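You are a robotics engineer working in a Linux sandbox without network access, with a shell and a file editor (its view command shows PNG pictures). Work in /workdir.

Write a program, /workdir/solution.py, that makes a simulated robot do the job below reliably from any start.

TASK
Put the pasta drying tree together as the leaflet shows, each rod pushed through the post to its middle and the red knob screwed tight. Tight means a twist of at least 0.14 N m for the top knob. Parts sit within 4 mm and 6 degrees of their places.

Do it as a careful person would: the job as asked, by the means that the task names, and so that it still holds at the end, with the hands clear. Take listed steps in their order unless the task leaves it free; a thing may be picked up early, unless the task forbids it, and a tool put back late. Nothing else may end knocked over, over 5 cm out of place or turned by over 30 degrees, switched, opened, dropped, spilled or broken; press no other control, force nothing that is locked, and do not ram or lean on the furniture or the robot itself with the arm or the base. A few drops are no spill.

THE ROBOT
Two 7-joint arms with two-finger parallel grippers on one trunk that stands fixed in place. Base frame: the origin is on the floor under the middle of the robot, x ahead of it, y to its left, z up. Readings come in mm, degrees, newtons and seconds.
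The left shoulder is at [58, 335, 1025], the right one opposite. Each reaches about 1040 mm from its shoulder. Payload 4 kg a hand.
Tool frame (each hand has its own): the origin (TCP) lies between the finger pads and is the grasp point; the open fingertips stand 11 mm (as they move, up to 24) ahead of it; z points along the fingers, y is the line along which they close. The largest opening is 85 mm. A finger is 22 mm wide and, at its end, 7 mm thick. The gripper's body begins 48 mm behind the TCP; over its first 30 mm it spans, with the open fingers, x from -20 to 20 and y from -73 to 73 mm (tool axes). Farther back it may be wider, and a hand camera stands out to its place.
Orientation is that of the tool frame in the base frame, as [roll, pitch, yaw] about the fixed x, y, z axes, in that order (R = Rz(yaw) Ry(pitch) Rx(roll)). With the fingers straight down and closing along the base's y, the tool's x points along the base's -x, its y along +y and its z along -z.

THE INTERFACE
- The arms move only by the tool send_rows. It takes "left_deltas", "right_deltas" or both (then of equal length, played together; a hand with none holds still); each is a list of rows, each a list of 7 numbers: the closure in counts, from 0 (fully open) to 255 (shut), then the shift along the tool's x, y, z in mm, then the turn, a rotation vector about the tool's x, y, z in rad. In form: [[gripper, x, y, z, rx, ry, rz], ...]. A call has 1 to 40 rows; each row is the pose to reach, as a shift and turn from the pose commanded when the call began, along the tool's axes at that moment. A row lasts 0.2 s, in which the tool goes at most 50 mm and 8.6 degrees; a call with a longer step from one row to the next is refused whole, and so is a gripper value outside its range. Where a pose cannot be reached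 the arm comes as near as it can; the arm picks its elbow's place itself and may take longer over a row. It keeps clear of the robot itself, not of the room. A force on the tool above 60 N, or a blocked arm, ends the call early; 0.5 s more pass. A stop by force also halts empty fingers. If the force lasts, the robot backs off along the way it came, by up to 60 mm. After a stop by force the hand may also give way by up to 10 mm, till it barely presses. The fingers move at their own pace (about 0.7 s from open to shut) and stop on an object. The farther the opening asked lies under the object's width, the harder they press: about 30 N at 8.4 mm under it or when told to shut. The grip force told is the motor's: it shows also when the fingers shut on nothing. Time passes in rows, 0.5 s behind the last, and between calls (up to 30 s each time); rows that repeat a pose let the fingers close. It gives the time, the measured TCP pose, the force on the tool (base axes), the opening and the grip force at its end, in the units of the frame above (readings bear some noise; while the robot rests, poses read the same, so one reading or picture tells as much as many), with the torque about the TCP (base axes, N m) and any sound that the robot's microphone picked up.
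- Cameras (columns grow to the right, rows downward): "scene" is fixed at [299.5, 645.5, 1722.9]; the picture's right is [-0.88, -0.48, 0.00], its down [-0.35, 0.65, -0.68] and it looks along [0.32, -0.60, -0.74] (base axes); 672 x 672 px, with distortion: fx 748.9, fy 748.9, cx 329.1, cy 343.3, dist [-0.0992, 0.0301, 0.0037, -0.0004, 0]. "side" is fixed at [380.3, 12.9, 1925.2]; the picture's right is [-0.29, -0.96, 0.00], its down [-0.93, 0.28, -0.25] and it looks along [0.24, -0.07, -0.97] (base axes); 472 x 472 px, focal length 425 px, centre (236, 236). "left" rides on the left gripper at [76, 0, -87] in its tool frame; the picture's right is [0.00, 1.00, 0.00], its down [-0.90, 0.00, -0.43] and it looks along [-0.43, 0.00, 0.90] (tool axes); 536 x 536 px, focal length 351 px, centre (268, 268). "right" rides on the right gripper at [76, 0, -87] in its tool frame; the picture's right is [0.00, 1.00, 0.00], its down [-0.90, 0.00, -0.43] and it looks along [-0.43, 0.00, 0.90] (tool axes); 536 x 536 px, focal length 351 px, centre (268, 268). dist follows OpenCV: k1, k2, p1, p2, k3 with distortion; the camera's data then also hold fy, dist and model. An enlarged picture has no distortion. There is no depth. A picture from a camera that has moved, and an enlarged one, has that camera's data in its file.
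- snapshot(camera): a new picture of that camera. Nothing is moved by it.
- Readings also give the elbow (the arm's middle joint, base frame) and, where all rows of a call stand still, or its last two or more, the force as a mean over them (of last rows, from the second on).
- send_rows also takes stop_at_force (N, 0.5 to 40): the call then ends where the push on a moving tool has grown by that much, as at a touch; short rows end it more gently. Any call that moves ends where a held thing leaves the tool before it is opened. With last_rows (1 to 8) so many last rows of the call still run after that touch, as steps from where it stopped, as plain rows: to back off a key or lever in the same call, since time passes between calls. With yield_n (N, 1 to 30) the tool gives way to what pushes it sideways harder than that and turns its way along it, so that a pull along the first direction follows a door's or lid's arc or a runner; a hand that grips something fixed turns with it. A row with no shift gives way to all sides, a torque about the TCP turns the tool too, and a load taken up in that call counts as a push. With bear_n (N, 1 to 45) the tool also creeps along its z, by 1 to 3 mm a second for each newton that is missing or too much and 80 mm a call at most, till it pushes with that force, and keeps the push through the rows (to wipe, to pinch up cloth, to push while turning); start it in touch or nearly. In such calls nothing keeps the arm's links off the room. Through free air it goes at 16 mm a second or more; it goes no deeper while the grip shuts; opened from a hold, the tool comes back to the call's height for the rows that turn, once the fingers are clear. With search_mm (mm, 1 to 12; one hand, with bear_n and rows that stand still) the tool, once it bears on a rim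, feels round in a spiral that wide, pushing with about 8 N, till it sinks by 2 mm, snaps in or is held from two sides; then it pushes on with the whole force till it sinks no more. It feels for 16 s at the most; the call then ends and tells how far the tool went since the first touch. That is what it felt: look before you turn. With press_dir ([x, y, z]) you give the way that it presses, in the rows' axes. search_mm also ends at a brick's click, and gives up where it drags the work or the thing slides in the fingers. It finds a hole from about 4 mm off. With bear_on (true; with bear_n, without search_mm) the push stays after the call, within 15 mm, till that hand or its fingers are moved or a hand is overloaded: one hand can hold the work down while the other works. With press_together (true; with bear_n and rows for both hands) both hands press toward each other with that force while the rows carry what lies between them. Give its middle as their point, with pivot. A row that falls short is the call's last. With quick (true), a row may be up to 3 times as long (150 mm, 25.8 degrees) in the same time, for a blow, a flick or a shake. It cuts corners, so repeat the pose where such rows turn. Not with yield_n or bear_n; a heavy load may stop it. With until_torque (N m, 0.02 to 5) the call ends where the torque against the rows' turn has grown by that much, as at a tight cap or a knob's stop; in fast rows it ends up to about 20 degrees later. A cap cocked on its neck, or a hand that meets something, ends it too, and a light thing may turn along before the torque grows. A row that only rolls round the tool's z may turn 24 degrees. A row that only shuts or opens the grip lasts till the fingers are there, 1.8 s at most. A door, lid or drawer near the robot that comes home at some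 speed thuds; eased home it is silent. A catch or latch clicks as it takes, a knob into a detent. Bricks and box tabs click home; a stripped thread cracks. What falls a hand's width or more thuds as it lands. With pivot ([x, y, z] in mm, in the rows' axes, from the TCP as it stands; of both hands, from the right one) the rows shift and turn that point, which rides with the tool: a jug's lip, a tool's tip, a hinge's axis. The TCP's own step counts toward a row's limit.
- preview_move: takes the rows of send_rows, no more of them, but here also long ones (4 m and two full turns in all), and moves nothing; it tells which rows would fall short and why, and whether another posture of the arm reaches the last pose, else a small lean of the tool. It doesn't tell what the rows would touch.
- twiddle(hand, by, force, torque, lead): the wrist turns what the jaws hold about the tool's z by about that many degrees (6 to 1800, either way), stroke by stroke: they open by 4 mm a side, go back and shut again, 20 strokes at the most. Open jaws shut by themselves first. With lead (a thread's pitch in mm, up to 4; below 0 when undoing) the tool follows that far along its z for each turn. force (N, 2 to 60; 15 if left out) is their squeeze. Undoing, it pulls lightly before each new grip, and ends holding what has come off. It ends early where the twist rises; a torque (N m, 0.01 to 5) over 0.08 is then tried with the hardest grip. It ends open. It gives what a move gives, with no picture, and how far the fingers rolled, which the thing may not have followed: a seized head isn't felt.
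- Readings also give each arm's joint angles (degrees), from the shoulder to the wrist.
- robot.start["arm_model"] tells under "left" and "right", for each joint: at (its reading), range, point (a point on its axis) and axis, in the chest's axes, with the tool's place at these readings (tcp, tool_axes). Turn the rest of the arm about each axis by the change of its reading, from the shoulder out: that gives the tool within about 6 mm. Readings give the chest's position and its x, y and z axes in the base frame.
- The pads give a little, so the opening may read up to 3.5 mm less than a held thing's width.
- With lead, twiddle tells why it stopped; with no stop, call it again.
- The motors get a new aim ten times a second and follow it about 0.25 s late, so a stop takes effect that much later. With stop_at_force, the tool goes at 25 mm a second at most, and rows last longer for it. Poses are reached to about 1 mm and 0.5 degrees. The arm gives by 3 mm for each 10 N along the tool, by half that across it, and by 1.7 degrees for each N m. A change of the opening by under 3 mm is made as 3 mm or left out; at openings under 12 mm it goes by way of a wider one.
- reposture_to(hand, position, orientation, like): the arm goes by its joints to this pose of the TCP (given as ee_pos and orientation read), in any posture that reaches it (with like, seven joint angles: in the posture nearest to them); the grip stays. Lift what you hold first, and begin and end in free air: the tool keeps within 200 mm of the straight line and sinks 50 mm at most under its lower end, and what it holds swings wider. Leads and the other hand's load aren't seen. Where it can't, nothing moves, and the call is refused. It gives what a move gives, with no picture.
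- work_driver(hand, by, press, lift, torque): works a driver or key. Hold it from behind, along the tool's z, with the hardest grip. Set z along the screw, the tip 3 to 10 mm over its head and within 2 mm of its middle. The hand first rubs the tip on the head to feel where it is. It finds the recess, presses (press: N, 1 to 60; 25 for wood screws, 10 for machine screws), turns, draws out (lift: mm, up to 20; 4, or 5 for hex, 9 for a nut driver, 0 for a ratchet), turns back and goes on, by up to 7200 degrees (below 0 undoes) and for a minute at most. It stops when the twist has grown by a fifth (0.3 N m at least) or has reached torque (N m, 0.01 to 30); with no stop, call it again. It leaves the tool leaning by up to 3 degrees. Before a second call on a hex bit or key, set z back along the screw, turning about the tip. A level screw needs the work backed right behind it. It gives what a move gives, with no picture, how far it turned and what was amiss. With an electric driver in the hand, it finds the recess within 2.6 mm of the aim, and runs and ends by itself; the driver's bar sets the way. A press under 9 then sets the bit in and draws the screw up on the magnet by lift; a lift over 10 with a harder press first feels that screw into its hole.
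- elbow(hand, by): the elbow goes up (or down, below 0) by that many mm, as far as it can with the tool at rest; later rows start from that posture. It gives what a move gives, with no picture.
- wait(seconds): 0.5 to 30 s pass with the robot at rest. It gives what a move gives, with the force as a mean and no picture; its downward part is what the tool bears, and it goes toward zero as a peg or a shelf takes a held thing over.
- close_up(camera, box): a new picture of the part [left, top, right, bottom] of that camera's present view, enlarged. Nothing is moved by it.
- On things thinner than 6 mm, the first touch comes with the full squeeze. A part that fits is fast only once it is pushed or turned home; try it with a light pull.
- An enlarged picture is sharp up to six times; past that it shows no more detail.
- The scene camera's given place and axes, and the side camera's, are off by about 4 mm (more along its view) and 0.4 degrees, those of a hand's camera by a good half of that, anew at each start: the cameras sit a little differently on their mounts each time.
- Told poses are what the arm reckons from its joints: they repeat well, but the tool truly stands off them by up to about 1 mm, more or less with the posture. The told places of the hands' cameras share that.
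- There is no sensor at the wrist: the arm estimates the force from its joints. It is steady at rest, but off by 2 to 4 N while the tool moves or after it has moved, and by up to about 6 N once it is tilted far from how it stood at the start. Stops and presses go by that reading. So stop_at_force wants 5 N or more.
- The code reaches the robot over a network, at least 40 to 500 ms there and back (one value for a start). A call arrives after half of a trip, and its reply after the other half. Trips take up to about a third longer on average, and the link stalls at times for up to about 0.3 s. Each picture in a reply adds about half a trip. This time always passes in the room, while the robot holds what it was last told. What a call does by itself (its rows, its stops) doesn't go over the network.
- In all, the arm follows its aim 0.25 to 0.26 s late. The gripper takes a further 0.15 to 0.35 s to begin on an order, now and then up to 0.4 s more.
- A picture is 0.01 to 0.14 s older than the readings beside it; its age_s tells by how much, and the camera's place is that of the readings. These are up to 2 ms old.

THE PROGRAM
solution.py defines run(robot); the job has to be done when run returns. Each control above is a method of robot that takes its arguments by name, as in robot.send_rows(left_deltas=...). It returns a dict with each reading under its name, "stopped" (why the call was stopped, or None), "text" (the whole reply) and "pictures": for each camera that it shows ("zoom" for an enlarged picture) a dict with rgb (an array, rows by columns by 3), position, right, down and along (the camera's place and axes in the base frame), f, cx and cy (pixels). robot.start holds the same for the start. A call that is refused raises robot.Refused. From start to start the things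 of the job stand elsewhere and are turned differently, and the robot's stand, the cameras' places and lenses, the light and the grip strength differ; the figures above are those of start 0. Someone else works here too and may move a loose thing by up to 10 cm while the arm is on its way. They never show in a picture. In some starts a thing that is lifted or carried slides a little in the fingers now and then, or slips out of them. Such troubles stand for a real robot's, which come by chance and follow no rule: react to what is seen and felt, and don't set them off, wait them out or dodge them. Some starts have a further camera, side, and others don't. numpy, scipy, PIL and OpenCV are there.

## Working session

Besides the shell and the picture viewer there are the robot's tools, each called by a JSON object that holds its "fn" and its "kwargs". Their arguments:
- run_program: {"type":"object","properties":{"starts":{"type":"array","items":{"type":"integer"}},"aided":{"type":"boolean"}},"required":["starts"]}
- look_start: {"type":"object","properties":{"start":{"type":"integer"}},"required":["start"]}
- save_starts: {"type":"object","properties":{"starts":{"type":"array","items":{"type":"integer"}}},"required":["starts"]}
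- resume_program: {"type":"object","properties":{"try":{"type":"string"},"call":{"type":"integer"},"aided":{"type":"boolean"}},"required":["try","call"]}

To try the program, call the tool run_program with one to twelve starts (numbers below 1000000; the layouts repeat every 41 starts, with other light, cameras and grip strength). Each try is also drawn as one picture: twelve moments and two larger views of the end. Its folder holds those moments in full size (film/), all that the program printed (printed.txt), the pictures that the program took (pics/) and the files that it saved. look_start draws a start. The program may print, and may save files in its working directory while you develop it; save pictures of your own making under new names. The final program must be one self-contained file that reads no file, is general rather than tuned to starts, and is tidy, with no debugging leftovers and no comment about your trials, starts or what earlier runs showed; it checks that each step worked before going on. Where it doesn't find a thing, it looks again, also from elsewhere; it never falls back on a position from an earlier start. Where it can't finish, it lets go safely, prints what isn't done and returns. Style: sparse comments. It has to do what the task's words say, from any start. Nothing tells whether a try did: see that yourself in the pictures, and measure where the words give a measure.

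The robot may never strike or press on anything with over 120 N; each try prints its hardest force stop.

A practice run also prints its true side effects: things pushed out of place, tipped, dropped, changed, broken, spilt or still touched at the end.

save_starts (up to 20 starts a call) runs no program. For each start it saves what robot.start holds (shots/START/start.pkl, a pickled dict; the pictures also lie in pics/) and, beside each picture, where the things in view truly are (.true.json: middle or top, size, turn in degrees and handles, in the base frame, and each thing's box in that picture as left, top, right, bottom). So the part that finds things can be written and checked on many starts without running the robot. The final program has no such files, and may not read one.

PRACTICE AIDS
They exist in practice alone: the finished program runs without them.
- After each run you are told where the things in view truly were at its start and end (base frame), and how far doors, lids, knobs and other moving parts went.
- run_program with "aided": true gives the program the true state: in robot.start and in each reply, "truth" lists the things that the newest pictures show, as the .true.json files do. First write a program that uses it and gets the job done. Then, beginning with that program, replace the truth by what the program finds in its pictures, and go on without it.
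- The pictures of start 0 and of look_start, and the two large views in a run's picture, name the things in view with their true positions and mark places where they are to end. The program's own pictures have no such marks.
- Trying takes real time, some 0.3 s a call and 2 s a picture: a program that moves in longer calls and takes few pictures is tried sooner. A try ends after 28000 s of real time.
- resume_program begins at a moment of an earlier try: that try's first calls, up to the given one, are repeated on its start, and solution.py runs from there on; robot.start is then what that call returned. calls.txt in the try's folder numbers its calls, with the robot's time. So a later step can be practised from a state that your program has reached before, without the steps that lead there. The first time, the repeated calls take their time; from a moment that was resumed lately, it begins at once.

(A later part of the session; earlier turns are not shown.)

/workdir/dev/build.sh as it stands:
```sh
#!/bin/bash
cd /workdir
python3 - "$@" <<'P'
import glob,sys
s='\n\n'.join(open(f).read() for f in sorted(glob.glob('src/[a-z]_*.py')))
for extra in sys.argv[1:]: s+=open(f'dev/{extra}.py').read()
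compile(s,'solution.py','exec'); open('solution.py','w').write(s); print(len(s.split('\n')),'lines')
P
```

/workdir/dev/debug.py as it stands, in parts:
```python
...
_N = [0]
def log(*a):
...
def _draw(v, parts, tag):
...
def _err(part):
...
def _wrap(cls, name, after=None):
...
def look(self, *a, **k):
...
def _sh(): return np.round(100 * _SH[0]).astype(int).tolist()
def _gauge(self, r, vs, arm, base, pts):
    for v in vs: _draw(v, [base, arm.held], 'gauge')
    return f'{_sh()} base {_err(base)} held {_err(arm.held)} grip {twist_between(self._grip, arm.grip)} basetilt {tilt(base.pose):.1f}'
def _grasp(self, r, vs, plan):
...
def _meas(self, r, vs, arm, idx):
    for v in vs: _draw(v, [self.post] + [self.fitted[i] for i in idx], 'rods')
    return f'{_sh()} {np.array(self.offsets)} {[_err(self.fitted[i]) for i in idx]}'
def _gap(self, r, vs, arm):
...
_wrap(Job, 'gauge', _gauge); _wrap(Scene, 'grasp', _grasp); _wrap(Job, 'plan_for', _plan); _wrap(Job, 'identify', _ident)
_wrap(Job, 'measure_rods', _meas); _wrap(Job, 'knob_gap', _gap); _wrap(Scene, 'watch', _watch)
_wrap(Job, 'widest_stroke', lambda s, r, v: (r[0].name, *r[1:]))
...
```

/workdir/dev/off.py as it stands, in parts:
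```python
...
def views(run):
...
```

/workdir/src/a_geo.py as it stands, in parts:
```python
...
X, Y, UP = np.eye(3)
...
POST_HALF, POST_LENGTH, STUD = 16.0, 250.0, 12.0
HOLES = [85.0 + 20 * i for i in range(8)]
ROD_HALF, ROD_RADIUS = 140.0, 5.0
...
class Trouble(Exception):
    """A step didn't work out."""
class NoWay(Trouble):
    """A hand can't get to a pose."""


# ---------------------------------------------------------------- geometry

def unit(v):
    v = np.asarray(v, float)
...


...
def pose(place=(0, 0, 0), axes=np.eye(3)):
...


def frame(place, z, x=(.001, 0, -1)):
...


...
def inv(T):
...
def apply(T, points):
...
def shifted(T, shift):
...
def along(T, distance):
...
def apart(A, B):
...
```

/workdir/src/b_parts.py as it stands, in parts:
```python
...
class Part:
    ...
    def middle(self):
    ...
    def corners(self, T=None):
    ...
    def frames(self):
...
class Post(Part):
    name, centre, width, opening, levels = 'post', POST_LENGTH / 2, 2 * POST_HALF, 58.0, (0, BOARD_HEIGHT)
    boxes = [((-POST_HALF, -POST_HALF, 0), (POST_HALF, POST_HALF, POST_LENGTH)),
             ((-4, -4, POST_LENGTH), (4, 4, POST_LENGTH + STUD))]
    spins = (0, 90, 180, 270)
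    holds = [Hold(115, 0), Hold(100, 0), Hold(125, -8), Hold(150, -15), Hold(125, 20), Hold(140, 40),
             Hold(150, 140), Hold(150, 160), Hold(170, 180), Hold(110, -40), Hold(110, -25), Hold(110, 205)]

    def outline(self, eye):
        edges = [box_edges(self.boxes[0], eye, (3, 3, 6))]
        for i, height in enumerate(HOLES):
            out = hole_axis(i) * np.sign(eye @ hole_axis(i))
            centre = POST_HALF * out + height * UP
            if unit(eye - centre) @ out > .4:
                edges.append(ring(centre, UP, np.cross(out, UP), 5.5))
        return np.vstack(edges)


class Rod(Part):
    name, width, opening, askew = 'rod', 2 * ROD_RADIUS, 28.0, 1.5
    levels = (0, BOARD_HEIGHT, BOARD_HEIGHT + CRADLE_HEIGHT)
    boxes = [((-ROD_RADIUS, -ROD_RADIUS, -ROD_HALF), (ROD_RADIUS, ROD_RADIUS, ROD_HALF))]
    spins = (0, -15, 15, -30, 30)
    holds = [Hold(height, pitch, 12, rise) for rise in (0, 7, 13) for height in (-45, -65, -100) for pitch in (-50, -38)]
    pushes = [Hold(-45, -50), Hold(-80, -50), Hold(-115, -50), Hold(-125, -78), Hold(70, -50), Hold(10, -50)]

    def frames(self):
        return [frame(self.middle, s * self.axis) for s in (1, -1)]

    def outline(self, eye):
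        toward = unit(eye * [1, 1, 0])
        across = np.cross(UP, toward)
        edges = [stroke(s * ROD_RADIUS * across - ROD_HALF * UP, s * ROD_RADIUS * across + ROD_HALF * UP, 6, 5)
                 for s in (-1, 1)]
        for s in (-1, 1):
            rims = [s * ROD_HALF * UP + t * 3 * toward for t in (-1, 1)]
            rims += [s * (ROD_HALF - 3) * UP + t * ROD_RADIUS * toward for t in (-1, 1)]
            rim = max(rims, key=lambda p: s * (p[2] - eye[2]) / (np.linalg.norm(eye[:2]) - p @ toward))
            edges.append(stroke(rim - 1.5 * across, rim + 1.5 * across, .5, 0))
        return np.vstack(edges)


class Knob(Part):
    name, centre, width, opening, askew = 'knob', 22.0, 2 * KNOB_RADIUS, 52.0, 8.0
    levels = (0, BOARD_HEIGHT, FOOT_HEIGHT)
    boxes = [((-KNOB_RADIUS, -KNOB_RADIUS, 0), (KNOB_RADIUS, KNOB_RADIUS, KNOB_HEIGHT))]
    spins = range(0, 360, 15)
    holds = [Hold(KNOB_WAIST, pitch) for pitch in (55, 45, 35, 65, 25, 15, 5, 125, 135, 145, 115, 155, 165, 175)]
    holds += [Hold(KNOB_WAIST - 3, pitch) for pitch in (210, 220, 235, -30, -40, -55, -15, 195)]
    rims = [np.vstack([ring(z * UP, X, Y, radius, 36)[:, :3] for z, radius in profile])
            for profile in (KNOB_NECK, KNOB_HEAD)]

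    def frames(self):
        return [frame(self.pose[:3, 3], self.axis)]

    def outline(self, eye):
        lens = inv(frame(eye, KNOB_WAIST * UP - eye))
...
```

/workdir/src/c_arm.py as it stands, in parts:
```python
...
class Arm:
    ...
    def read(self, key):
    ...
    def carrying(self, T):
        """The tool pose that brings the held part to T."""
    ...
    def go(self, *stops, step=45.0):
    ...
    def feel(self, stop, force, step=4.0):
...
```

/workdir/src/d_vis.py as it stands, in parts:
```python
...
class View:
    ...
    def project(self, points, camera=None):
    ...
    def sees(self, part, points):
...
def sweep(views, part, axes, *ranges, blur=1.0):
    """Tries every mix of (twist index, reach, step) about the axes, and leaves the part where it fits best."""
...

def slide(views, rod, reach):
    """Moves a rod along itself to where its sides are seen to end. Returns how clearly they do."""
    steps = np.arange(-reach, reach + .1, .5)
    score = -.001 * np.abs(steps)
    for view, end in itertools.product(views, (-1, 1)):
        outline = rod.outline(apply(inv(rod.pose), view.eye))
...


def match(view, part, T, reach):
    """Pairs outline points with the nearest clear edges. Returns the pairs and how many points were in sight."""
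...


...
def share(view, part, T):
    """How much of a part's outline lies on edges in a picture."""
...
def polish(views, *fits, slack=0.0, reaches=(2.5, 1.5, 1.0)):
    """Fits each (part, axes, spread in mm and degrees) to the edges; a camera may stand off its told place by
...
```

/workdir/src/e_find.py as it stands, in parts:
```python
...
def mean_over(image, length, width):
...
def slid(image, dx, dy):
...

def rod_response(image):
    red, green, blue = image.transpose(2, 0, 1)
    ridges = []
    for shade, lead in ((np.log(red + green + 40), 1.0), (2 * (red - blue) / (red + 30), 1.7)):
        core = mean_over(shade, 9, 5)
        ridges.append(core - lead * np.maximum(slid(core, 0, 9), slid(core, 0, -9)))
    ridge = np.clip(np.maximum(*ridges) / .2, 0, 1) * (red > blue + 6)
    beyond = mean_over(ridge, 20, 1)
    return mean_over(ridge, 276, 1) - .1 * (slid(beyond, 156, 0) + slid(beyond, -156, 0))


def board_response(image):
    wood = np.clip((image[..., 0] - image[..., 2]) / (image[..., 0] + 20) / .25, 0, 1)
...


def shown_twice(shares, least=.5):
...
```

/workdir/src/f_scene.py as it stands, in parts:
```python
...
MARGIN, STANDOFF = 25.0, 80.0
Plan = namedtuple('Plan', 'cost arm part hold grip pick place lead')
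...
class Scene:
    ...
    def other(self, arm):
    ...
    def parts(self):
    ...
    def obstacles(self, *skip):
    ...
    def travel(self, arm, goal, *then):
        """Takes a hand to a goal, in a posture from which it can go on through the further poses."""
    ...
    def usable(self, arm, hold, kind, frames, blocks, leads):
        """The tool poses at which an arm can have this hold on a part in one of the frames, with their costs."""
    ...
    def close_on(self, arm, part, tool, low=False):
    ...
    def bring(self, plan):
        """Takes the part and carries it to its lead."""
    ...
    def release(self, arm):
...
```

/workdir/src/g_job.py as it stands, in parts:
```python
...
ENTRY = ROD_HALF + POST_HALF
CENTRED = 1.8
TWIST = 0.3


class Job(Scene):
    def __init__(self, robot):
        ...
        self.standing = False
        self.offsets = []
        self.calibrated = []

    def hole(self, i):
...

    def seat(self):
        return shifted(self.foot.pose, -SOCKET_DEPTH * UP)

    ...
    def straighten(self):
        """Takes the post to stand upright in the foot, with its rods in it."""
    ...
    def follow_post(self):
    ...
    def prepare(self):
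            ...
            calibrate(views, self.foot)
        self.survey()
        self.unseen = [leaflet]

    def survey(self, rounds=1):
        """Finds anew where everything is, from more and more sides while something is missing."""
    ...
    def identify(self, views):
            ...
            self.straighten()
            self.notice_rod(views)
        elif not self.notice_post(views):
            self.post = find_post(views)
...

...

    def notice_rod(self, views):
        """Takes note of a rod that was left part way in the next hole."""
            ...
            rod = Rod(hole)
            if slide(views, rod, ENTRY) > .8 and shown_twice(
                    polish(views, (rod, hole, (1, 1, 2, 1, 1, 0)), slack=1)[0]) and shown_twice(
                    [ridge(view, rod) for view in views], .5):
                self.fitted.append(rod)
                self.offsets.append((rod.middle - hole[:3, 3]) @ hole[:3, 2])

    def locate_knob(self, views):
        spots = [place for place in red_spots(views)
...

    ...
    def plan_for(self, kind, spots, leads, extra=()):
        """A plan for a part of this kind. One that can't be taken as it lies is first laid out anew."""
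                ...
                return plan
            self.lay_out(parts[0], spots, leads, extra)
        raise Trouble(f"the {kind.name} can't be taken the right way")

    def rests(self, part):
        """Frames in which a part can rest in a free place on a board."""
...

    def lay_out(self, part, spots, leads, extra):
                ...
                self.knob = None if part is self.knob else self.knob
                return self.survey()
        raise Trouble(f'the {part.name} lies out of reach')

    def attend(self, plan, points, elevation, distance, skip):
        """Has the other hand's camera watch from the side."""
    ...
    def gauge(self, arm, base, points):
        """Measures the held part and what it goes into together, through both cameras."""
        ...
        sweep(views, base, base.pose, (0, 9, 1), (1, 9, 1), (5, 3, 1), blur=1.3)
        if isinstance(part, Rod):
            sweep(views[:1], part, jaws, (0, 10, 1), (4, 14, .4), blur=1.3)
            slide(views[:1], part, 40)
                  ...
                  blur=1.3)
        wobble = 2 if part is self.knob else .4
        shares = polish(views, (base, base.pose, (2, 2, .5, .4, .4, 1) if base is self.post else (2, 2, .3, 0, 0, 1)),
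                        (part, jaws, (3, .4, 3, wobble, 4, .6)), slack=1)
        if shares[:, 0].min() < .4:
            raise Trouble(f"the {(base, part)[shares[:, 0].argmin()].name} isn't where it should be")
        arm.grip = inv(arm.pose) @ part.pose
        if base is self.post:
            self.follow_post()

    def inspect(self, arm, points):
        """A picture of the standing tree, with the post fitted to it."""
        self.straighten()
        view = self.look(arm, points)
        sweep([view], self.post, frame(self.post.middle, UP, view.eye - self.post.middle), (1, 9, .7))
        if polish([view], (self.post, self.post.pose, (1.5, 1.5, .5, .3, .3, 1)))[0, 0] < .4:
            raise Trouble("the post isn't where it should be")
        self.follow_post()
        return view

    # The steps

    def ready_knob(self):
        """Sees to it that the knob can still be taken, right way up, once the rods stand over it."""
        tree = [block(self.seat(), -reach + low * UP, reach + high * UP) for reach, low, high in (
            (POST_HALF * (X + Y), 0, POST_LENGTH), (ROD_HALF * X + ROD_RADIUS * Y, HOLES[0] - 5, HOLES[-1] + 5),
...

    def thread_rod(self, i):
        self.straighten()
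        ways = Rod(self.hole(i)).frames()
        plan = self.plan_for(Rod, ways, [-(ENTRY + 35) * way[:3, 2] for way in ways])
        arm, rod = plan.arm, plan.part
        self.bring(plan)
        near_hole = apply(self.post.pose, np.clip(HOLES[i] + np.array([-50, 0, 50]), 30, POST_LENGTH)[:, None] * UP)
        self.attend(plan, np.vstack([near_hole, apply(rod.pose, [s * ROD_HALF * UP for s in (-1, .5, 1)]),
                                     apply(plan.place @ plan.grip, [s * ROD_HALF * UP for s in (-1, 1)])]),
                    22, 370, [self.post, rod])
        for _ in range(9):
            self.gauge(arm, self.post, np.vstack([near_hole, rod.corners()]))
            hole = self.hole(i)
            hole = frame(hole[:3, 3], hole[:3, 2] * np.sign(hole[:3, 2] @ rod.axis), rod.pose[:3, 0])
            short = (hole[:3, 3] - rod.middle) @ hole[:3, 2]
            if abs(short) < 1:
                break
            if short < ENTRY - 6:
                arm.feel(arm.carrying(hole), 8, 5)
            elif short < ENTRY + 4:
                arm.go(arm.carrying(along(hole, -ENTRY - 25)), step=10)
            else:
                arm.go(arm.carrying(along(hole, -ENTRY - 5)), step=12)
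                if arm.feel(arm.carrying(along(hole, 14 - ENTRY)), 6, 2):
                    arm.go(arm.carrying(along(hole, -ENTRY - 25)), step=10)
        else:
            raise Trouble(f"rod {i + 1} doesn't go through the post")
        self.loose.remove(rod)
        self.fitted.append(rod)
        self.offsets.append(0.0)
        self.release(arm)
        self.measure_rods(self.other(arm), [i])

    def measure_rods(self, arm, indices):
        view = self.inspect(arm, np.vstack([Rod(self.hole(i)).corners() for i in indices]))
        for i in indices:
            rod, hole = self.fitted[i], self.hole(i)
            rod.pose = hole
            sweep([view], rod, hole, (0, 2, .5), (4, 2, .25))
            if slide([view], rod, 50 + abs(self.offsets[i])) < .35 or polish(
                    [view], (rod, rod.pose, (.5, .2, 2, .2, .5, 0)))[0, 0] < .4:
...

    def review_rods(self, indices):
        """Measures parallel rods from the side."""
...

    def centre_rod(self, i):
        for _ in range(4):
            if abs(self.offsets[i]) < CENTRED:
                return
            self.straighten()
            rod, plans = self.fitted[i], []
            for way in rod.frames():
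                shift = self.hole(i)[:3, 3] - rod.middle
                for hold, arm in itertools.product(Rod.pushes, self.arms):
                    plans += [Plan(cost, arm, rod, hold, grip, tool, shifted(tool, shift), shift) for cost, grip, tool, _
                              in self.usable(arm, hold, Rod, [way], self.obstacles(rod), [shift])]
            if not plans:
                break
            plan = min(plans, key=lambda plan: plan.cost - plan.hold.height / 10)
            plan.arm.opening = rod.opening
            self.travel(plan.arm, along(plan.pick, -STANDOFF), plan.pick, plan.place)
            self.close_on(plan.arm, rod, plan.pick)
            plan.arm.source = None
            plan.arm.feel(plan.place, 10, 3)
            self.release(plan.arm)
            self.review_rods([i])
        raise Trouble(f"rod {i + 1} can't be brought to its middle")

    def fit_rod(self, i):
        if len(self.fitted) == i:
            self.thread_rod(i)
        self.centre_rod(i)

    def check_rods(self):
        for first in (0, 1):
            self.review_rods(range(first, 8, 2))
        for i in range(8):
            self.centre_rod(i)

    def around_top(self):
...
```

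View /tmp/a.png

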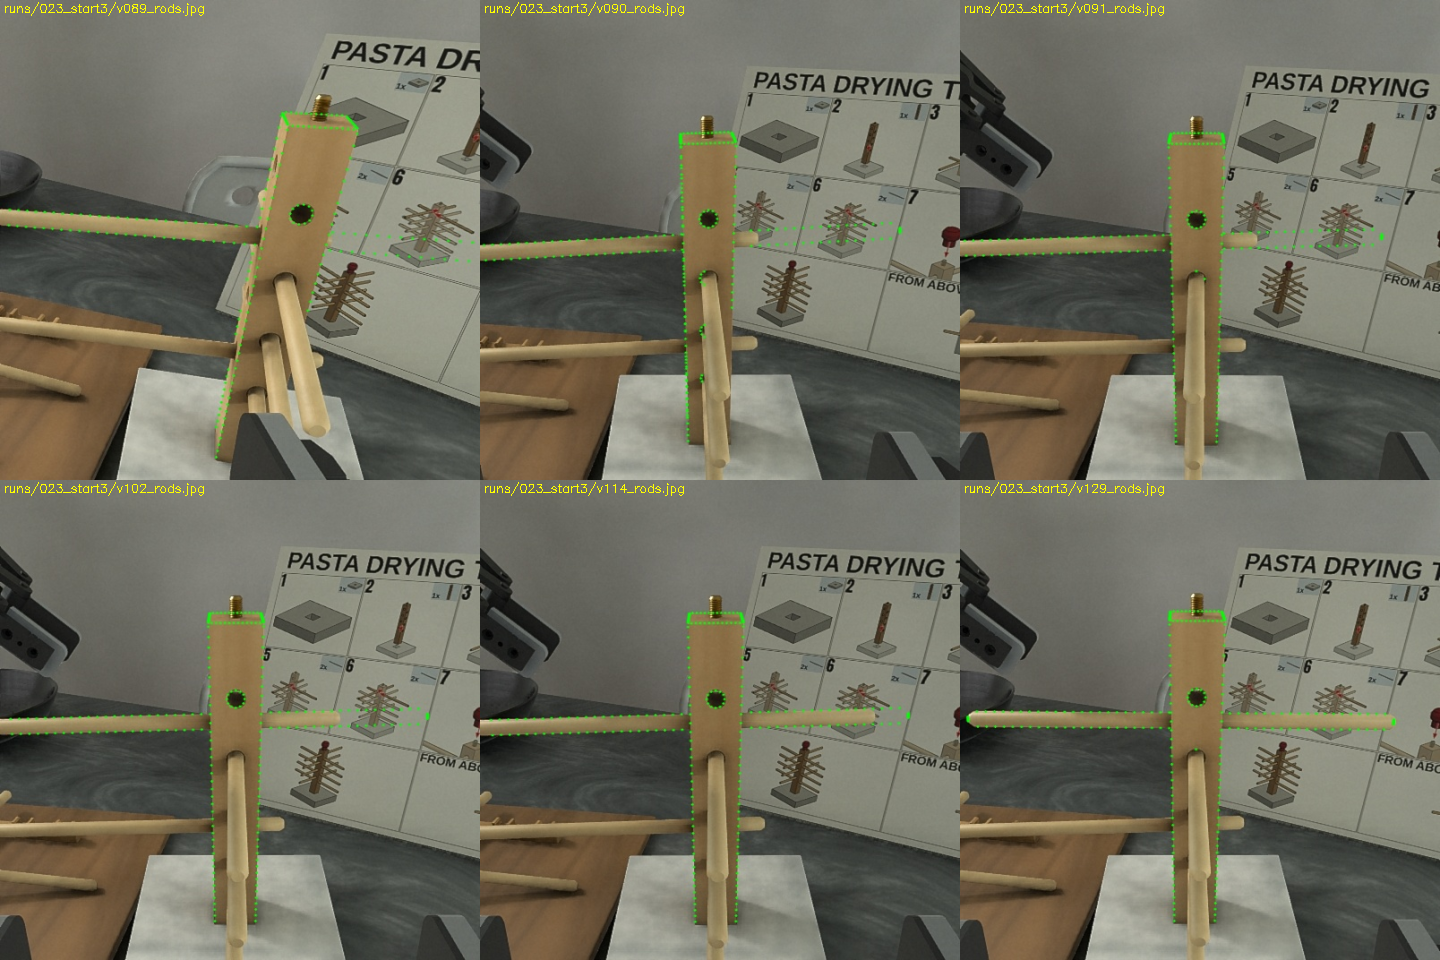

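```bash
cd /workdir && python3 - <<'E'
import re
def sub(path, old, new):
    s = open(path).read()
    assert s.count(old) == 1, (path, old[:60], s.count(old))
    open(path, 'w').write(s.replace(old, new))
def cut(path, start, end, new):
    s = open(path).read()
    a = s.index(start); b = s.index(end, a)
    open(path, 'w').write(s[:a] + new + s[b:])

cut('src/d_vis.py', 'def slide(', 'def match(', '''def rodlike(core, *sides):
    """From 0 to 1, how much a colour stands out from those beside it as pale wood does."""
    def shades(colour):
        red, green, blue = np.moveaxis(colour, -1, 0)
        return np.log(red + green + 40), 2 * (red - blue) / (red + 30)
    (light, warmth), (lights, warmths) = shades(core), shades(np.array(sides))
    ridge = np.maximum(light - lights.max(0), warmth - 1.7 * warmths.max(0))
    return np.clip(ridge / .2, 0, 1) * (core[..., 0] > core[..., 2] + 6)


def slide(views, rod, reach, bias=0.0):
    """Moves a rod along itself to where the pictures show it. Returns how much it looks like a rod there."""
    run = np.arange(-int(reach + ROD_HALF) - 12, int(reach + ROD_HALF) + 13)
    line, span = rod.middle + run[:, None] * rod.axis, np.abs(np.arange(-ROD_HALF - 12, ROD_HALF + 13))
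    body, rim = span < ROD_HALF, np.sign(ROD_HALF - span) * (np.abs(span - ROD_HALF) < 11)
    tip = np.maximum(1 - np.abs(span - ROD_HALF) / 2, 0)
    score = shown = total = 0
    for view in views:
        across = np.arange(-10, 11)[:, None, None] * unit(np.cross(view.eye - rod.middle, rod.axis))
        strip = cv2.remap(view.rgb, view.project(line + across).astype(np.float32), None, cv2.INTER_LINEAR)
        core, seen = strip[8:13].mean(0), view.sees(rod, line)
        like = rodlike(core, strip[:3].mean(0), strip[-3:].mean(0))
        step = np.linalg.norm(np.roll(core, 1, 0) - np.roll(core, -1, 0), axis=1)
        score = score + np.convolve((like - .4) * seen, body / 40 + rim / 10, 'valid') + np.convolve(
            step / (step + 25) * seen, tip / 2, 'valid')
        shown, total = shown + np.convolve(like * seen, body, 'valid'), total + np.convolve(seen * 1.0, body, 'valid')
    shifts = run[len(span) // 2:-(len(span) // 2)]
    best = (score - bias * (np.abs(shifts) > 3)).argmax()
    rod.pose = along(rod.pose, shifts[best])
    return shown[best] / max(total[best], 80)


''')
cut('src/e_find.py', 'def rod_response(', 'def board_response(', '''def rod_response(image):
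    core = mean_over(image, 9, 5)
    ridge = rodlike(core, slid(core, 0, 9), slid(core, 0, -9))
    beyond = mean_over(ridge, 20, 1)
    return mean_over(ridge, 276, 1) - .1 * (slid(beyond, 156, 0) + slid(beyond, -156, 0))


''')
g = 'src/g_job.py'
sub(g, "        self.calibrated = []\n", "")
sub(g, "TWIST = 0.3\n", "DIP = 0.016\nTWIST = 0.3\n")
sub(g, "    def seat(self):\n", '''    def bore(self, i, rod, way):
        """Where a rod ends that goes this way through a hole. It dips a little, so that the post's play can't jam it."""
        hole = self.hole(i)
        axis = hole[:3, 2] * np.sign(hole[:3, 2] @ rod.axis)
        return frame(hole[:3, 3] + .3 * UP, axis - DIP * np.sign(axis @ way) * UP, rod.pose[:3, 0])

    def seat(self):
''')
cut(g, '            if slide(views, rod, ENTRY) > .8', '                self.fitted.append(rod)', '''            if slide(views, rod, ENTRY) > .65 and shown_twice(
                    polish(views, (rod, hole, (1, 1, 2, 1, 1, 0)), slack=1)[0], .6):
''')
cut(g, '            self.lay_out(parts[0], spots, leads, extra)', '    def rests(', '''            if not any(self.lay_out(part, spots, leads, extra) for part in parts):
                break
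        raise Trouble(f"the {kind.name} can't be taken the right way")

''')
sub(g, '''                return self.survey()
        raise Trouble(f'the {part.name} lies out of reach')
''', '''                self.survey()
                return True
        return False
''')
cut(g, '        if isinstance(part, Rod):\n            sweep(views[:1], part, jaws', '    def inspect(', '''        wobble = 2 if part is self.knob else .4
        told, fits = (base.pose, part.pose), []
        for ranges in ((), part.slips):
            base.pose, part.pose = told
            sweep(views[:1], part, jaws, *ranges, blur=1.3)
            if isinstance(part, Rod):
                slide(views[:1], part, 60, .3)
            shares = polish(views, (base, base.pose, (2, 2, .5, .4, .4, 1) if base is self.post else (2, 2, .3, 0, 0, 1)),
                            (part, jaws, (3, .4, 3, wobble, 4, .6)), slack=1)[:, 0]
            fits.append((shares[1] - .05 * bool(ranges), shares, base.pose, part.pose))
        _, shares, base.pose, part.pose = max(fits, key=lambda fit: fit[0])
        if shares.min() < .55:
            raise Trouble(f"the {(base, part)[shares.argmin()].name} isn't where it should be")
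        arm.grip = inv(arm.pose) @ part.pose
        if base is self.post:
            self.follow_post()

    def unmoved(self, arm, points):
        """Whether the post and the rod in the hand still show where they are taken to be."""
        view = self.look(self.other(arm), points)
        return all(polish([view], (part, pose(part.middle), (1, 1, 1, .5, .5, .5)))[0, 0] > .55
                   for part in (Post(self.post.pose), arm.held))

''')
cut(g, '    def thread_rod(', '    def review_rods(', '''    def thread_rod(self, i):
        self.straighten()
        ways = Rod(self.hole(i)).frames()
        plan = self.plan_for(Rod, ways, [-(ENTRY + 30) * way[:3, 2] for way in ways])
        arm, rod = plan.arm, plan.part
        self.bring(plan)
        near_hole = apply(self.post.pose, np.clip(HOLES[i] + np.array([-50, 0, 50]), 30, POST_LENGTH)[:, None] * UP)
        self.attend(plan, np.vstack([near_hole, apply(rod.pose, [s * ROD_HALF * UP for s in (-1, -.9, .5, 1)]),
                                     apply(plan.place @ plan.grip, [s * ROD_HALF * UP for s in (-1, 1)])]),
                    22, 380, [self.post, rod])
        for _ in range(7):
            self.gauge(arm, self.post, np.vstack([near_hole, apply(rod.pose, [-175 * UP, 175 * UP])]))
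            bore = self.bore(i, rod, rod.axis)
            lead, mouth, inside = (arm.carrying(along(bore, depth - ENTRY)) for depth in (-30, -5, 14))
            if (np.array(apart(arm.goal, lead)) > (7, 3)).any():
                arm.go(lead, step=10)
                continue
            arm.go(mouth, step=12)
            if not arm.feel(inside, 6, 2) and self.unmoved(arm, np.vstack([near_hole, rod.corners()])):
                break
            arm.go(mouth, lead, step=10)
        else:
            raise Trouble(f"rod {i + 1} doesn't go into the post")
        self.loose.remove(rod)
        self.fitted.append(rod)
        self.offsets.append(0.0)
        arm.source = None
        pads = apply(inv(arm.grip), 12 * UP)[2]
        arm.feel(along_by(inside, bore, ENTRY - 14 - max(pads + 36, 0)), 7, 5)
        self.release(arm)
        self.measure_rods(self.other(arm), [i])

    def measure_rods(self, arm, indices):
        view = self.inspect(arm, np.vstack([apply(self.hole(i), [-160 * UP, 160 * UP]) for i in indices]))
        for i in indices:
            rod, hole = self.fitted[i], self.hole(i)
            rod.pose = hole
            sweep([view], rod, hole, (0, 1.5, .5), (4, 2, .25))
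            if slide([view], rod, ENTRY) < .5 or polish([view], (rod, rod.pose, (.5, .2, 2, .2, .5, 0)))[0, 0] < .5:
                if i == len(self.fitted) - 1:
                    del self.fitted[i], self.offsets[i]
                raise Trouble(f"rod {i + 1} isn't to be seen in the post")
            self.offsets[i] = (rod.middle - hole[:3, 3]) @ hole[:3, 2]

''')
sub(g, "arm.feel(along_by(inside, bore, ENTRY - 14 - max(pads + 36, 0)), 7, 5)", "arm.feel(shifted(inside, (ENTRY - 14 - max(pads + 36, 0)) * bore[:3, 2]), 7, 5)")
cut(g, '    def centre_rod(', '    def check_rods(', '''    def centre_rod(self, i):
        """Slides a rod that has just been measured to its middle."""
        for _ in range(6):
            if abs(self.offsets[i]) < CENTRED:
                return
            rod, plans = self.fitted[i], []
            shift = self.hole(i)[:3, 3] - rod.middle
            for way, hold, arm in itertools.product(rod.frames(), Rod.pushes, self.arms):
                plans += [Plan(cost, arm, rod, hold, grip, tool, shifted(tool, shift), shift) for cost, grip, tool, _
                          in self.usable(arm, hold, Rod, [way], self.obstacles(rod), [shift])]
            if not plans:
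                break
            plan = min(plans, key=lambda plan: plan.cost - plan.hold.height / 10)
            arm = plan.arm
            arm.opening = rod.opening
            self.travel(arm, along(plan.pick, -STANDOFF), plan.pick, plan.place)
            self.close_on(arm, rod, plan.pick)
            arm.source = None
            bore = self.bore(i, rod, shift)
            arm.go(arm.carrying(along(bore, -shift @ bore[:3, 2])))
            arm.feel(arm.carrying(bore), 7, 3)
            self.release(arm)
            self.review_rods([i])
        raise Trouble(f"rod {i + 1} can't be brought to its middle")

    def fit_rod(self, i):
        if len(self.fitted) == i:
            self.thread_rod(i)
        else:
            self.review_rods([i])
        self.centre_rod(i)

''')
sub(g, '''        for first in (0, 1):
            self.review_rods(range(first, 8, 2))
        for i in range(8):
            self.centre_rod(i)
''', '''        for first in (0, 1):
            self.review_rods(range(first, 8, 2))
            for i in range(first, 8, 2):
                self.centre_rod(i)
''')
b = 'src/b_parts.py'
sub(b, "    spins = (0, 90, 180, 270)\n", "    spins = (0, 90, 180, 270)\n    slips = (0, 12, 1.5), (2, 18, 1.5), (4, 14, .7)\n")
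sub(b, "    spins = (0, -15, 15, -30, 30)\n", "    spins = (0, -15, 15, -30, 30)\n    slips = (0, 12, 1), (4, 20, .4)\n")
sub(b, "    spins = range(0, 360, 15)\n", "    spins = range(0, 360, 15)\n    slips = (0, 12, 1.5), (2, 18, 1.5), (4, 36, 4)\n")

d = 'dev/debug.py'
sub(d, "def _gauge(self, r, vs, arm, base, pts):\n", '''import pickle as _pk
def _light(v):
    return dict(png=cv2.imencode('.png', v.rgb.astype(np.uint8))[1], lens=v.lens, camera=v.camera, tool=v.tool, name=v.arm.name,
                screens=[(getattr(t, 'name', ''), id(t), b) for t, b in v.screens])
def _dump(tag, vs, parts, **k):
    _pk.dump(dict(views=[_light(v) for v in vs], parts=[(type(p).__name__, id(p), p.pose) for p in parts], truth=dict(_TRUTH), **k),
             open(f'd{_N[0]:03d}_{tag}.pkl', 'wb'))
def _unmoved(self, r, vs, arm, pts):
    for v in vs: _draw(v, [self.post, arm.held], 'unmoved')
    return f'{r} {_sh()} base {_err(self.post)} held {_err(arm.held)}'
def _gauge(self, r, vs, arm, base, pts):
    _dump('gauge', vs, [base, arm.held], prior=arm.pose @ self._grip, tool=arm.pose)
''')
sub(d, "    for v in vs: _draw(v, [self.post] + [self.fitted[i] for i in idx], 'rods')\n", "    idx = [i for i in idx if i < len(self.fitted)]\n    _dump('rods', vs, [self.post] + [self.fitted[i] for i in idx], idx=idx)\n    for v in vs: _draw(v, [self.post] + [self.fitted[i] for i in idx], 'rods')\n")
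sub(d, "_wrap(Job, 'measure_rods', _meas);", "_wrap(Job, 'unmoved', _unmoved); _wrap(Job, 'measure_rods', _meas);")
sub(d, "return f'{_sh()} base {_err(base)} held {_err(arm.held)} grip", "return f'{[[round(100 * share(v, p, p.pose)) for v in vs] for p in (base, arm.held)]} base {_err(base)} held {_err(arm.held)} grip")
E
grep -n "def unmoved" -A8 src/g_job.py; dev/build.sh debug; cat dev/t_all.py | head -40
```

```text
258:    def unmoved(self, arm, points):
259-        """Whether the post and the rod in the hand still show where they are taken to be."""
260-        view = self.look(self.other(arm), points)
261-        return all(polish([view], (part, pose(part.middle), (1, 1, 1, .5, .5, .5)))[0, 0] > .55
262-                   for part in (Post(self.post.pose), arm.held))
263-
264-    def inspect(self, arm, points):
265-        """A picture of the standing tree, with the post fitted to it."""
266-        self.straighten()
1840 lines
from off import *
for run in sorted(glob.glob('/workdir/runs/022_*')):
    V,T=views(run); S=[v for v in V if v.tag.startswith('survey')]
    tr=lambda n:[t for t in T if t['name']==n]
    t0=time.time()
    F=find_foot(S); ft=tr('marble foot')[0]
    err=lambda F:np.r_[F.pose[:2,3]-ft['centre'][:2],wrap(bearing(F.pose[:3,0])-ft['yaw'],90)].round(1)
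    out=f'{run[-7:]} foot {err(F)}'
    for n in('left','right'):
        calibrate([v for v in V if v.arm.name==n and v.tag=='cal'],F); out+=f' {err(F)}'
    B=find_boards(S,F)
    bt=tr('rod board')+tr('post board')
    print(out,'boards',*[min([np.r_[b.pose[:2,3]-t['centre'][:2],wrap(bearing(b.pose[:3,0])-t['yaw']-90,180)].round(1) for t in bt],key=lambda e:abs(e).sum()) for b in B],round(time.time()-t0,1)); t0=time.time()
    R=find_rods(S,[],[769.])
    for r in R: r.settle()
    E=np.array([min([np.r_[r.middle-t['centre'],wrap(bearing(r.axis)-t['yaw']-90,180),np.degrees(r.axis[2])] for t in tr('drying rod')],key=lambda e:abs(e[:3]).sum()) for r in R])
    out=f'  rods {len(R)} {np.abs(E[:8]).max(0)} {time.time()-t0:.1f}'; t0=time.time()
    P=find_post(S); pt=tr('drilled post')[0]; P.settle()
    out+=f" post {apply(P.pose,131*UP)-pt['centre']} {wrap(bearing(P.axis)-pt['yaw']-90):.1f} {time.time()-t0:.1f}"; t0=time.time()
    kt=tr('top knob')[0]; sp=red_spots(S); vs=[v for v in V if v.tag=='knob']
    out+=f" spot {sp[0]-kt['centre']} {sum(np.linalg.norm(s-sp[0])>20 for s in sp)}"
    K=orient_knob(vs,sp[0]) if len(vs)>1 else None
    print(out,None if K is None else (apply(K.pose,20*UP)-kt['centre'],round(tilt(K.pose)),kt['tilt']),round(time.time()-t0,1))
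```

```bash
cd /workdir && cat > dev/ed.py <<'E'
def sub(path, old, new):
    s = open(path).read()
    assert s.count(old) == 1, (path, old[:60], s.count(old))
    open(path, 'w').write(s.replace(old, new))
def cut(path, start, end, new):
    s = open(path).read()
    assert s.count(start) == 1, (path, start, s.count(start))
    a = s.index(start); b = s.index(end, a) if end else len(s)
    open(path, 'w').write(s[:a] + new + s[b:])
A, B, C, D, E, F, G = ('/workdir/src/%s.py' % n for n in 'a_geo b_parts c_arm d_vis e_find f_scene g_job'.split())
DBG = '/workdir/dev/debug.py'
E
cd dev && python3 - <<'E'
from ed import *
sub(G, "for part in (Post(self.post.pose), arm.held))", "for part in (self.post, arm.held))")
sub(A, '''    """A hand can't get to a pose."""
''', '''    """A hand can't get to a pose."""


class Missing(Trouble):
    """A part isn't where it was looked for."""
''')
sub(G, '''                if i == len(self.fitted) - 1:
                    del self.fitted[i], self.offsets[i]
                raise Trouble(f"rod''', '''                raise Missing(f"rod''')
cut(G, "    def notice_rod(", "    def locate_knob(", '''    def notice_rod(self):
        """Looks from the side whether a rod was left in the next hole."""
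        i = self.finished
        if len(self.fitted) == i:
            self.fitted.append(Rod(self.hole(i)))
            self.offsets.append(0.0)
        try:
            self.review_rods([i])
        except Missing:
            del self.fitted[i], self.offsets[i]

''')
sub(G, "            self.notice_rod(views)\n", "            if self.finished < 8:\n                self.notice_rod()\n")
sub(G, "        self.offsets = []\n", "        self.offsets, self.finished = [], 0\n")
sub(G, '''        else:
            self.review_rods([i])
        self.centre_rod(i)
''', '''        self.centre_rod(i)
        self.finished = i + 1
''')
E
cd .. && wc -l src/*.py && dev/build.sh debug && cd dev && python3 t_all.py 2>&1 | grep rods | cut -c1-60 | head -8
```

```text
  179 src/a_geo.py
  169 src/b_parts.py
  161 src/c_arm.py
  220 src/d_vis.py
  232 src/e_find.py
  219 src/f_scene.py
  535 src/g_job.py
 1715 total
1843 lines
  rods 8 [1.33 1.7  0.   0.56 0.  ] 5.8 post [-0.39 -1.6   0
  rods 8 [0.8  1.04 0.   0.58 0.  ] 4.6 post [0.14 0.18 0.  
  rods 8 [1.29 1.29 0.   0.3  0.  ] 6.9 post [1.16 0.73 0.  
  rods 7 [0.84 1.49 0.   0.45 0.  ] 6.9 post [-0.1  -0.92  0
  rods 8 [2.48 0.59 0.   0.19 0.  ] 5.0 post [1.56 0.15 0.  
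  rods 8 [2.12 1.25 0.   0.59 0.  ] 8.6 post [ 0.36 -0.18  0
  rods 8 [1.24 0.79 0.   0.45 0.  ] 8.5 post [ 0.87 -1.06  0
  rods 8 [2.24 0.76 0.   0.6  0.  ] 4.9 post [ 0.85 -0.84  0
```

{"fn": "run_program", "kwargs": {"starts": [3,1,7,15], "aided": true}}

```text
start 3: the program ran to its end; ended at 797 s after 462 calls; force stops 0; side effects: none; picture: runs/024_start3/film.png
truly, at the start (base frame, mm): marble foot middle [711.0, 64.0, 755.0], turned -81.0 degrees; drilled post middle [734.0, 250.0, 766.0], turned -86.0 degrees; drying rod middle [719.0, 453.0, 769.0], turned -86.0 degrees; drying rod middle [722.0, 408.0, 769.0], turned -86.0 degrees; drying rod middle [725.0, 363.0, 769.0], turned -86.0 degrees; drying rod middle [728.0, 318.0, 769.0], turned -86.0 degrees; drying rod middle [760.0, -375.0, 769.0], turned -86.0 degrees; drying rod middle [757.0, -330.0, 769.0], turned -86.0 degrees; drying rod middle [754.0, -285.0, 769.0], turned -86.0 degrees; drying rod middle [751.0, -241.0, 769.0], turned -86.0 degrees; top knob middle [718.0, -164.0, 770.0], turned 93.0 degrees; post board middle [726.0, 348.0, 755.0], turned -86.0 degrees
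truly, at the end (base frame, mm): marble foot middle [711.0, 64.0, 755.0], turned -81.0 degrees; drilled post middle [711.0, 64.0, 877.0], turned -170.0 degrees; drying rod middle [711.0, 64.0, 930.0], turned -172.0 degrees; drying rod middle [711.0, 64.0, 970.0], turned -172.0 degrees; drying rod middle [711.0, 64.0, 890.0], turned -171.0 degrees; drying rod middle [711.0, 66.0, 850.0], turned -172.0 degrees; drying rod middle [711.0, 64.0, 950.0], turned -81.0 degrees; drying rod middle [710.0, 64.0, 910.0], turned -81.0 degrees; drying rod middle [712.0, 64.0, 870.0], turned -81.0 degrees; drying rod middle [711.0, 64.0, 830.0], turned -82.0 degrees; top knob middle [711.0, 64.0, 1016.0], turned 78.0 degrees; post board middle [726.0, 348.0, 755.0], turned -86.0 degrees
The tree is put together.
time 797.2 calls 462 cpu 40

start 1: the program ran to its end; ended at 1753 s after 1061 calls; force stops 0; side effects: none; picture: runs/024_start1/film.png
truly, at the start (base frame, mm): marble foot middle [735.0, -43.0, 755.0], turned -80.0 degrees; drilled post middle [687.0, 140.0, 766.0], turned -87.0 degrees; drying rod middle [677.0, 343.0, 769.0], turned -87.0 degrees; drying rod middle [679.0, 298.0, 769.0], turned -87.0 degrees; drying rod middle [681.0, 253.0, 769.0], turned -87.0 degrees; drying rod middle [683.0, 208.0, 769.0], turned -87.0 degrees; drying rod middle [696.0, -446.0, 769.0], turned -90.0 degrees; drying rod middle [697.0, -401.0, 769.0], turned -90.0 degrees; drying rod middle [697.0, -356.0, 769.0], turned -90.0 degrees; drying rod middle [697.0, -311.0, 769.0], turned -90.0 degrees; top knob middle [618.0, -192.0, 760.0], turned 102.0 degrees; rod board middle [697.0, -341.0, 755.0], turned -90.0 degrees; post board middle [682.0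, 238.0, 755.0], turned -87.0 degrees
truly, at the end (base frame, mm): marble foot middle [754.0, 5.0, 755.0], turned -97.0 degrees; drilled post middle [753.0, 6.0, 877.0], turned 173.0 degrees; drying rod middle [753.0, 5.0, 910.0], turned -97.0 degrees; drying rod middle [753.0, 6.0, 890.0], turned 173.0 degrees; drying rod middle [753.0, 5.0, 870.0], turned -97.0 degrees; drying rod middle [753.0, 6.0, 830.0], turned -97.0 degrees; drying rod middle [753.0, 6.0, 850.0], turned -8.0 degrees; drying rod middle [755.0, 5.0, 950.0], turned -97.0 degrees; drying rod middle [753.0, 6.0, 970.0], turned 173.0 degrees; drying rod middle [753.0, 5.0, 930.0], turned -7.0 degrees; top knob middle [753.0, 5.0, 1023.0], turned 159.0 degrees; rod board middle [761.0, -363.0, 755.0], turned -93.0 degrees; post board middle [682.0, 235.0, 755.0], turned -87.0 degrees
find the parts: the left camera's views of the foot don't agree
find the parts: the right camera's views of the foot don't agree
fit rod 1: the post isn't where it should be
fit rod 1: the rod isn't where it should be
fit rod 1: the rod isn't where it should be
fit rod 1: the rod isn't where it should be
fit rod 1: the post isn't where it should be
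fit rod 6: the rod has moved
fit rod 7: rod 7 isn't to be seen in the post
screw the knob on: it found no way there; nothing moved
screw the knob on: the knob doesn't go onto the stud
screw the knob on: it found no way there; nothing moved
screw the knob on: row 1 steps farther than a row can; nothing moved
screw the knob on: the left hand didn't get where it was sent (None)
screw the knob on: the left hand didn't get where it was sent (None)
screw the knob on: the left hand didn't get where it was sent (None)
the left hand didn't get where it was sent (None)
Not done: screw the knob on, check the rods, clear the hands
time 1753.1 calls 1061 cpu 297

start 7: the program ran to its end; ended at 1437 s after 773 calls; force stops 0; side effects: none; picture: runs/024_start7/film.png
truly, at the start (base frame, mm): marble foot middle [719.0, 58.0, 755.0], turned -34.0 degrees; drilled post middle [688.0, 245.0, 766.0], turned -88.0 degrees; drying rod middle [680.0, 448.0, 769.0], turned -88.0 degrees; drying rod middle [682.0, 403.0, 769.0], turned -88.0 degrees; drying rod middle [683.0, 358.0, 769.0], turned -88.0 degrees; drying rod middle [685.0, 313.0, 769.0], turned -88.0 degrees; drying rod middle [698.0, -354.0, 769.0], turned -82.0 degrees; drying rod middle [691.0, -310.0, 769.0], turned -82.0 degrees; drying rod middle [685.0, -265.0, 769.0], turned -82.0 degrees; drying rod middle [678.0, -221.0, 769.0], turned -82.0 degrees; top knob middle [772.0, -72.0, 758.0], turned -149.0 degrees; rod board middle [683.0, -250.0, 755.0], turned -82.0 degrees; post board middle [684.0, 343.0, 755.0], turned -88.0 degrees
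truly, at the end (base frame, mm): marble foot middle [719.0, 57.0, 755.0], turned -34.0 degrees; drilled post middle [720.0, 57.0, 877.0], turned -124.0 degrees; drying rod middle [719.0, 57.0, 930.0], turned -124.0 degrees; drying rod middle [719.0, 57.0, 970.0], turned -125.0 degrees; drying rod middle [719.0, 57.0, 890.0], turned -124.0 degrees; drying rod middle [719.0, 57.0, 850.0], turned -124.0 degrees; drying rod middle [720.0, 57.0, 870.0], turned -33.0 degrees; drying rod middle [719.0, 56.0, 950.0], turned -33.0 degrees; drying rod middle [719.0, 57.0, 910.0], turned -34.0 degrees; drying rod middle [719.0, 57.0, 830.0], turned -33.0 degrees; top knob middle [720.0, 57.0, 1016.0], turned 125.0 degrees; post board middle [684.0, 343.0, 755.0], turned -88.0 degrees
check the rods: the post isn't where it should be
The tree is put together.
time 1436.7 calls 773 cpu 94

start 15: the program ran to its end; ended at 547 s after 332 calls; force stops 0; side effects: none; picture: runs/024_start15/film.png
truly, at the start (base frame, mm): marble foot middle [654.0, -17.0, 755.0], turned -94.0 degrees; drilled post middle [690.0, 136.0, 766.0], turned -93.0 degrees; drying rod middle [701.0, 339.0, 769.0], turned -93.0 degrees; drying rod middle [699.0, 294.0, 769.0], turned -93.0 degrees; drying rod middle [696.0, 249.0, 769.0], turned -93.0 degrees; drying rod middle [693.0, 204.0, 769.0], turned -93.0 degrees; drying rod middle [692.0, -438.0, 769.0], turned -92.0 degrees; drying rod middle [694.0, -393.0, 769.0], turned -92.0 degrees; drying rod middle [695.0, -348.0, 769.0], turned -92.0 degrees; drying rod middle [696.0, -303.0, 769.0], turned -92.0 degrees; top knob middle [714.0, -130.0, 760.0], turned -25.0 degrees; rod board middle [695.0, -333.0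, 755.0], turned -92.0 degrees
truly, at the end (base frame, mm): marble foot middle [654.0, -17.0, 755.0], turned -94.0 degrees; drilled post middle [690.0, 136.0, 766.0], turned -93.0 degrees; drying rod middle [701.0, 339.0, 769.0], turned -93.0 degrees; drying rod middle [699.0, 294.0, 769.0], turned -93.0 degrees; drying rod middle [696.0, 249.0, 769.0], turned -93.0 degrees; drying rod middle [693.0, 204.0, 769.0], turned -93.0 degrees; drying rod middle [692.0, -438.0, 769.0], turned -92.0 degrees; drying rod middle [694.0, -393.0, 769.0], turned -92.0 degrees; drying rod middle [695.0, -348.0, 769.0], turned -92.0 degrees; drying rod middle [696.0, -303.0, 769.0], turned -92.0 degrees; top knob middle [714.0, -130.0, 760.0], turned -25.0 degrees; rod board middle [695.0, -333.0, 755.0], turned -92.0 degrees
find the parts: the right camera's views of the foot don't agree
find the parts: the right camera's views of the foot don't agree
find the parts: the right camera's views of the foot don't agree
find the parts: the right camera's views of the foot don't agree
find the parts: the right camera's views of the foot don't agree
find the parts: the right camera's views of the foot don't agree
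find the parts: the right camera's views of the foot don't agree
Not done: find the parts, get the knob ready, stand the post, fit rod 1, fit rod 2, fit rod 3, fit rod 4, fit rod 5, fit rod 6, fit rod 7, fit rod 8, screw the knob on, check the rods, clear the hands
time 547.0 calls 332 cpu 38
```

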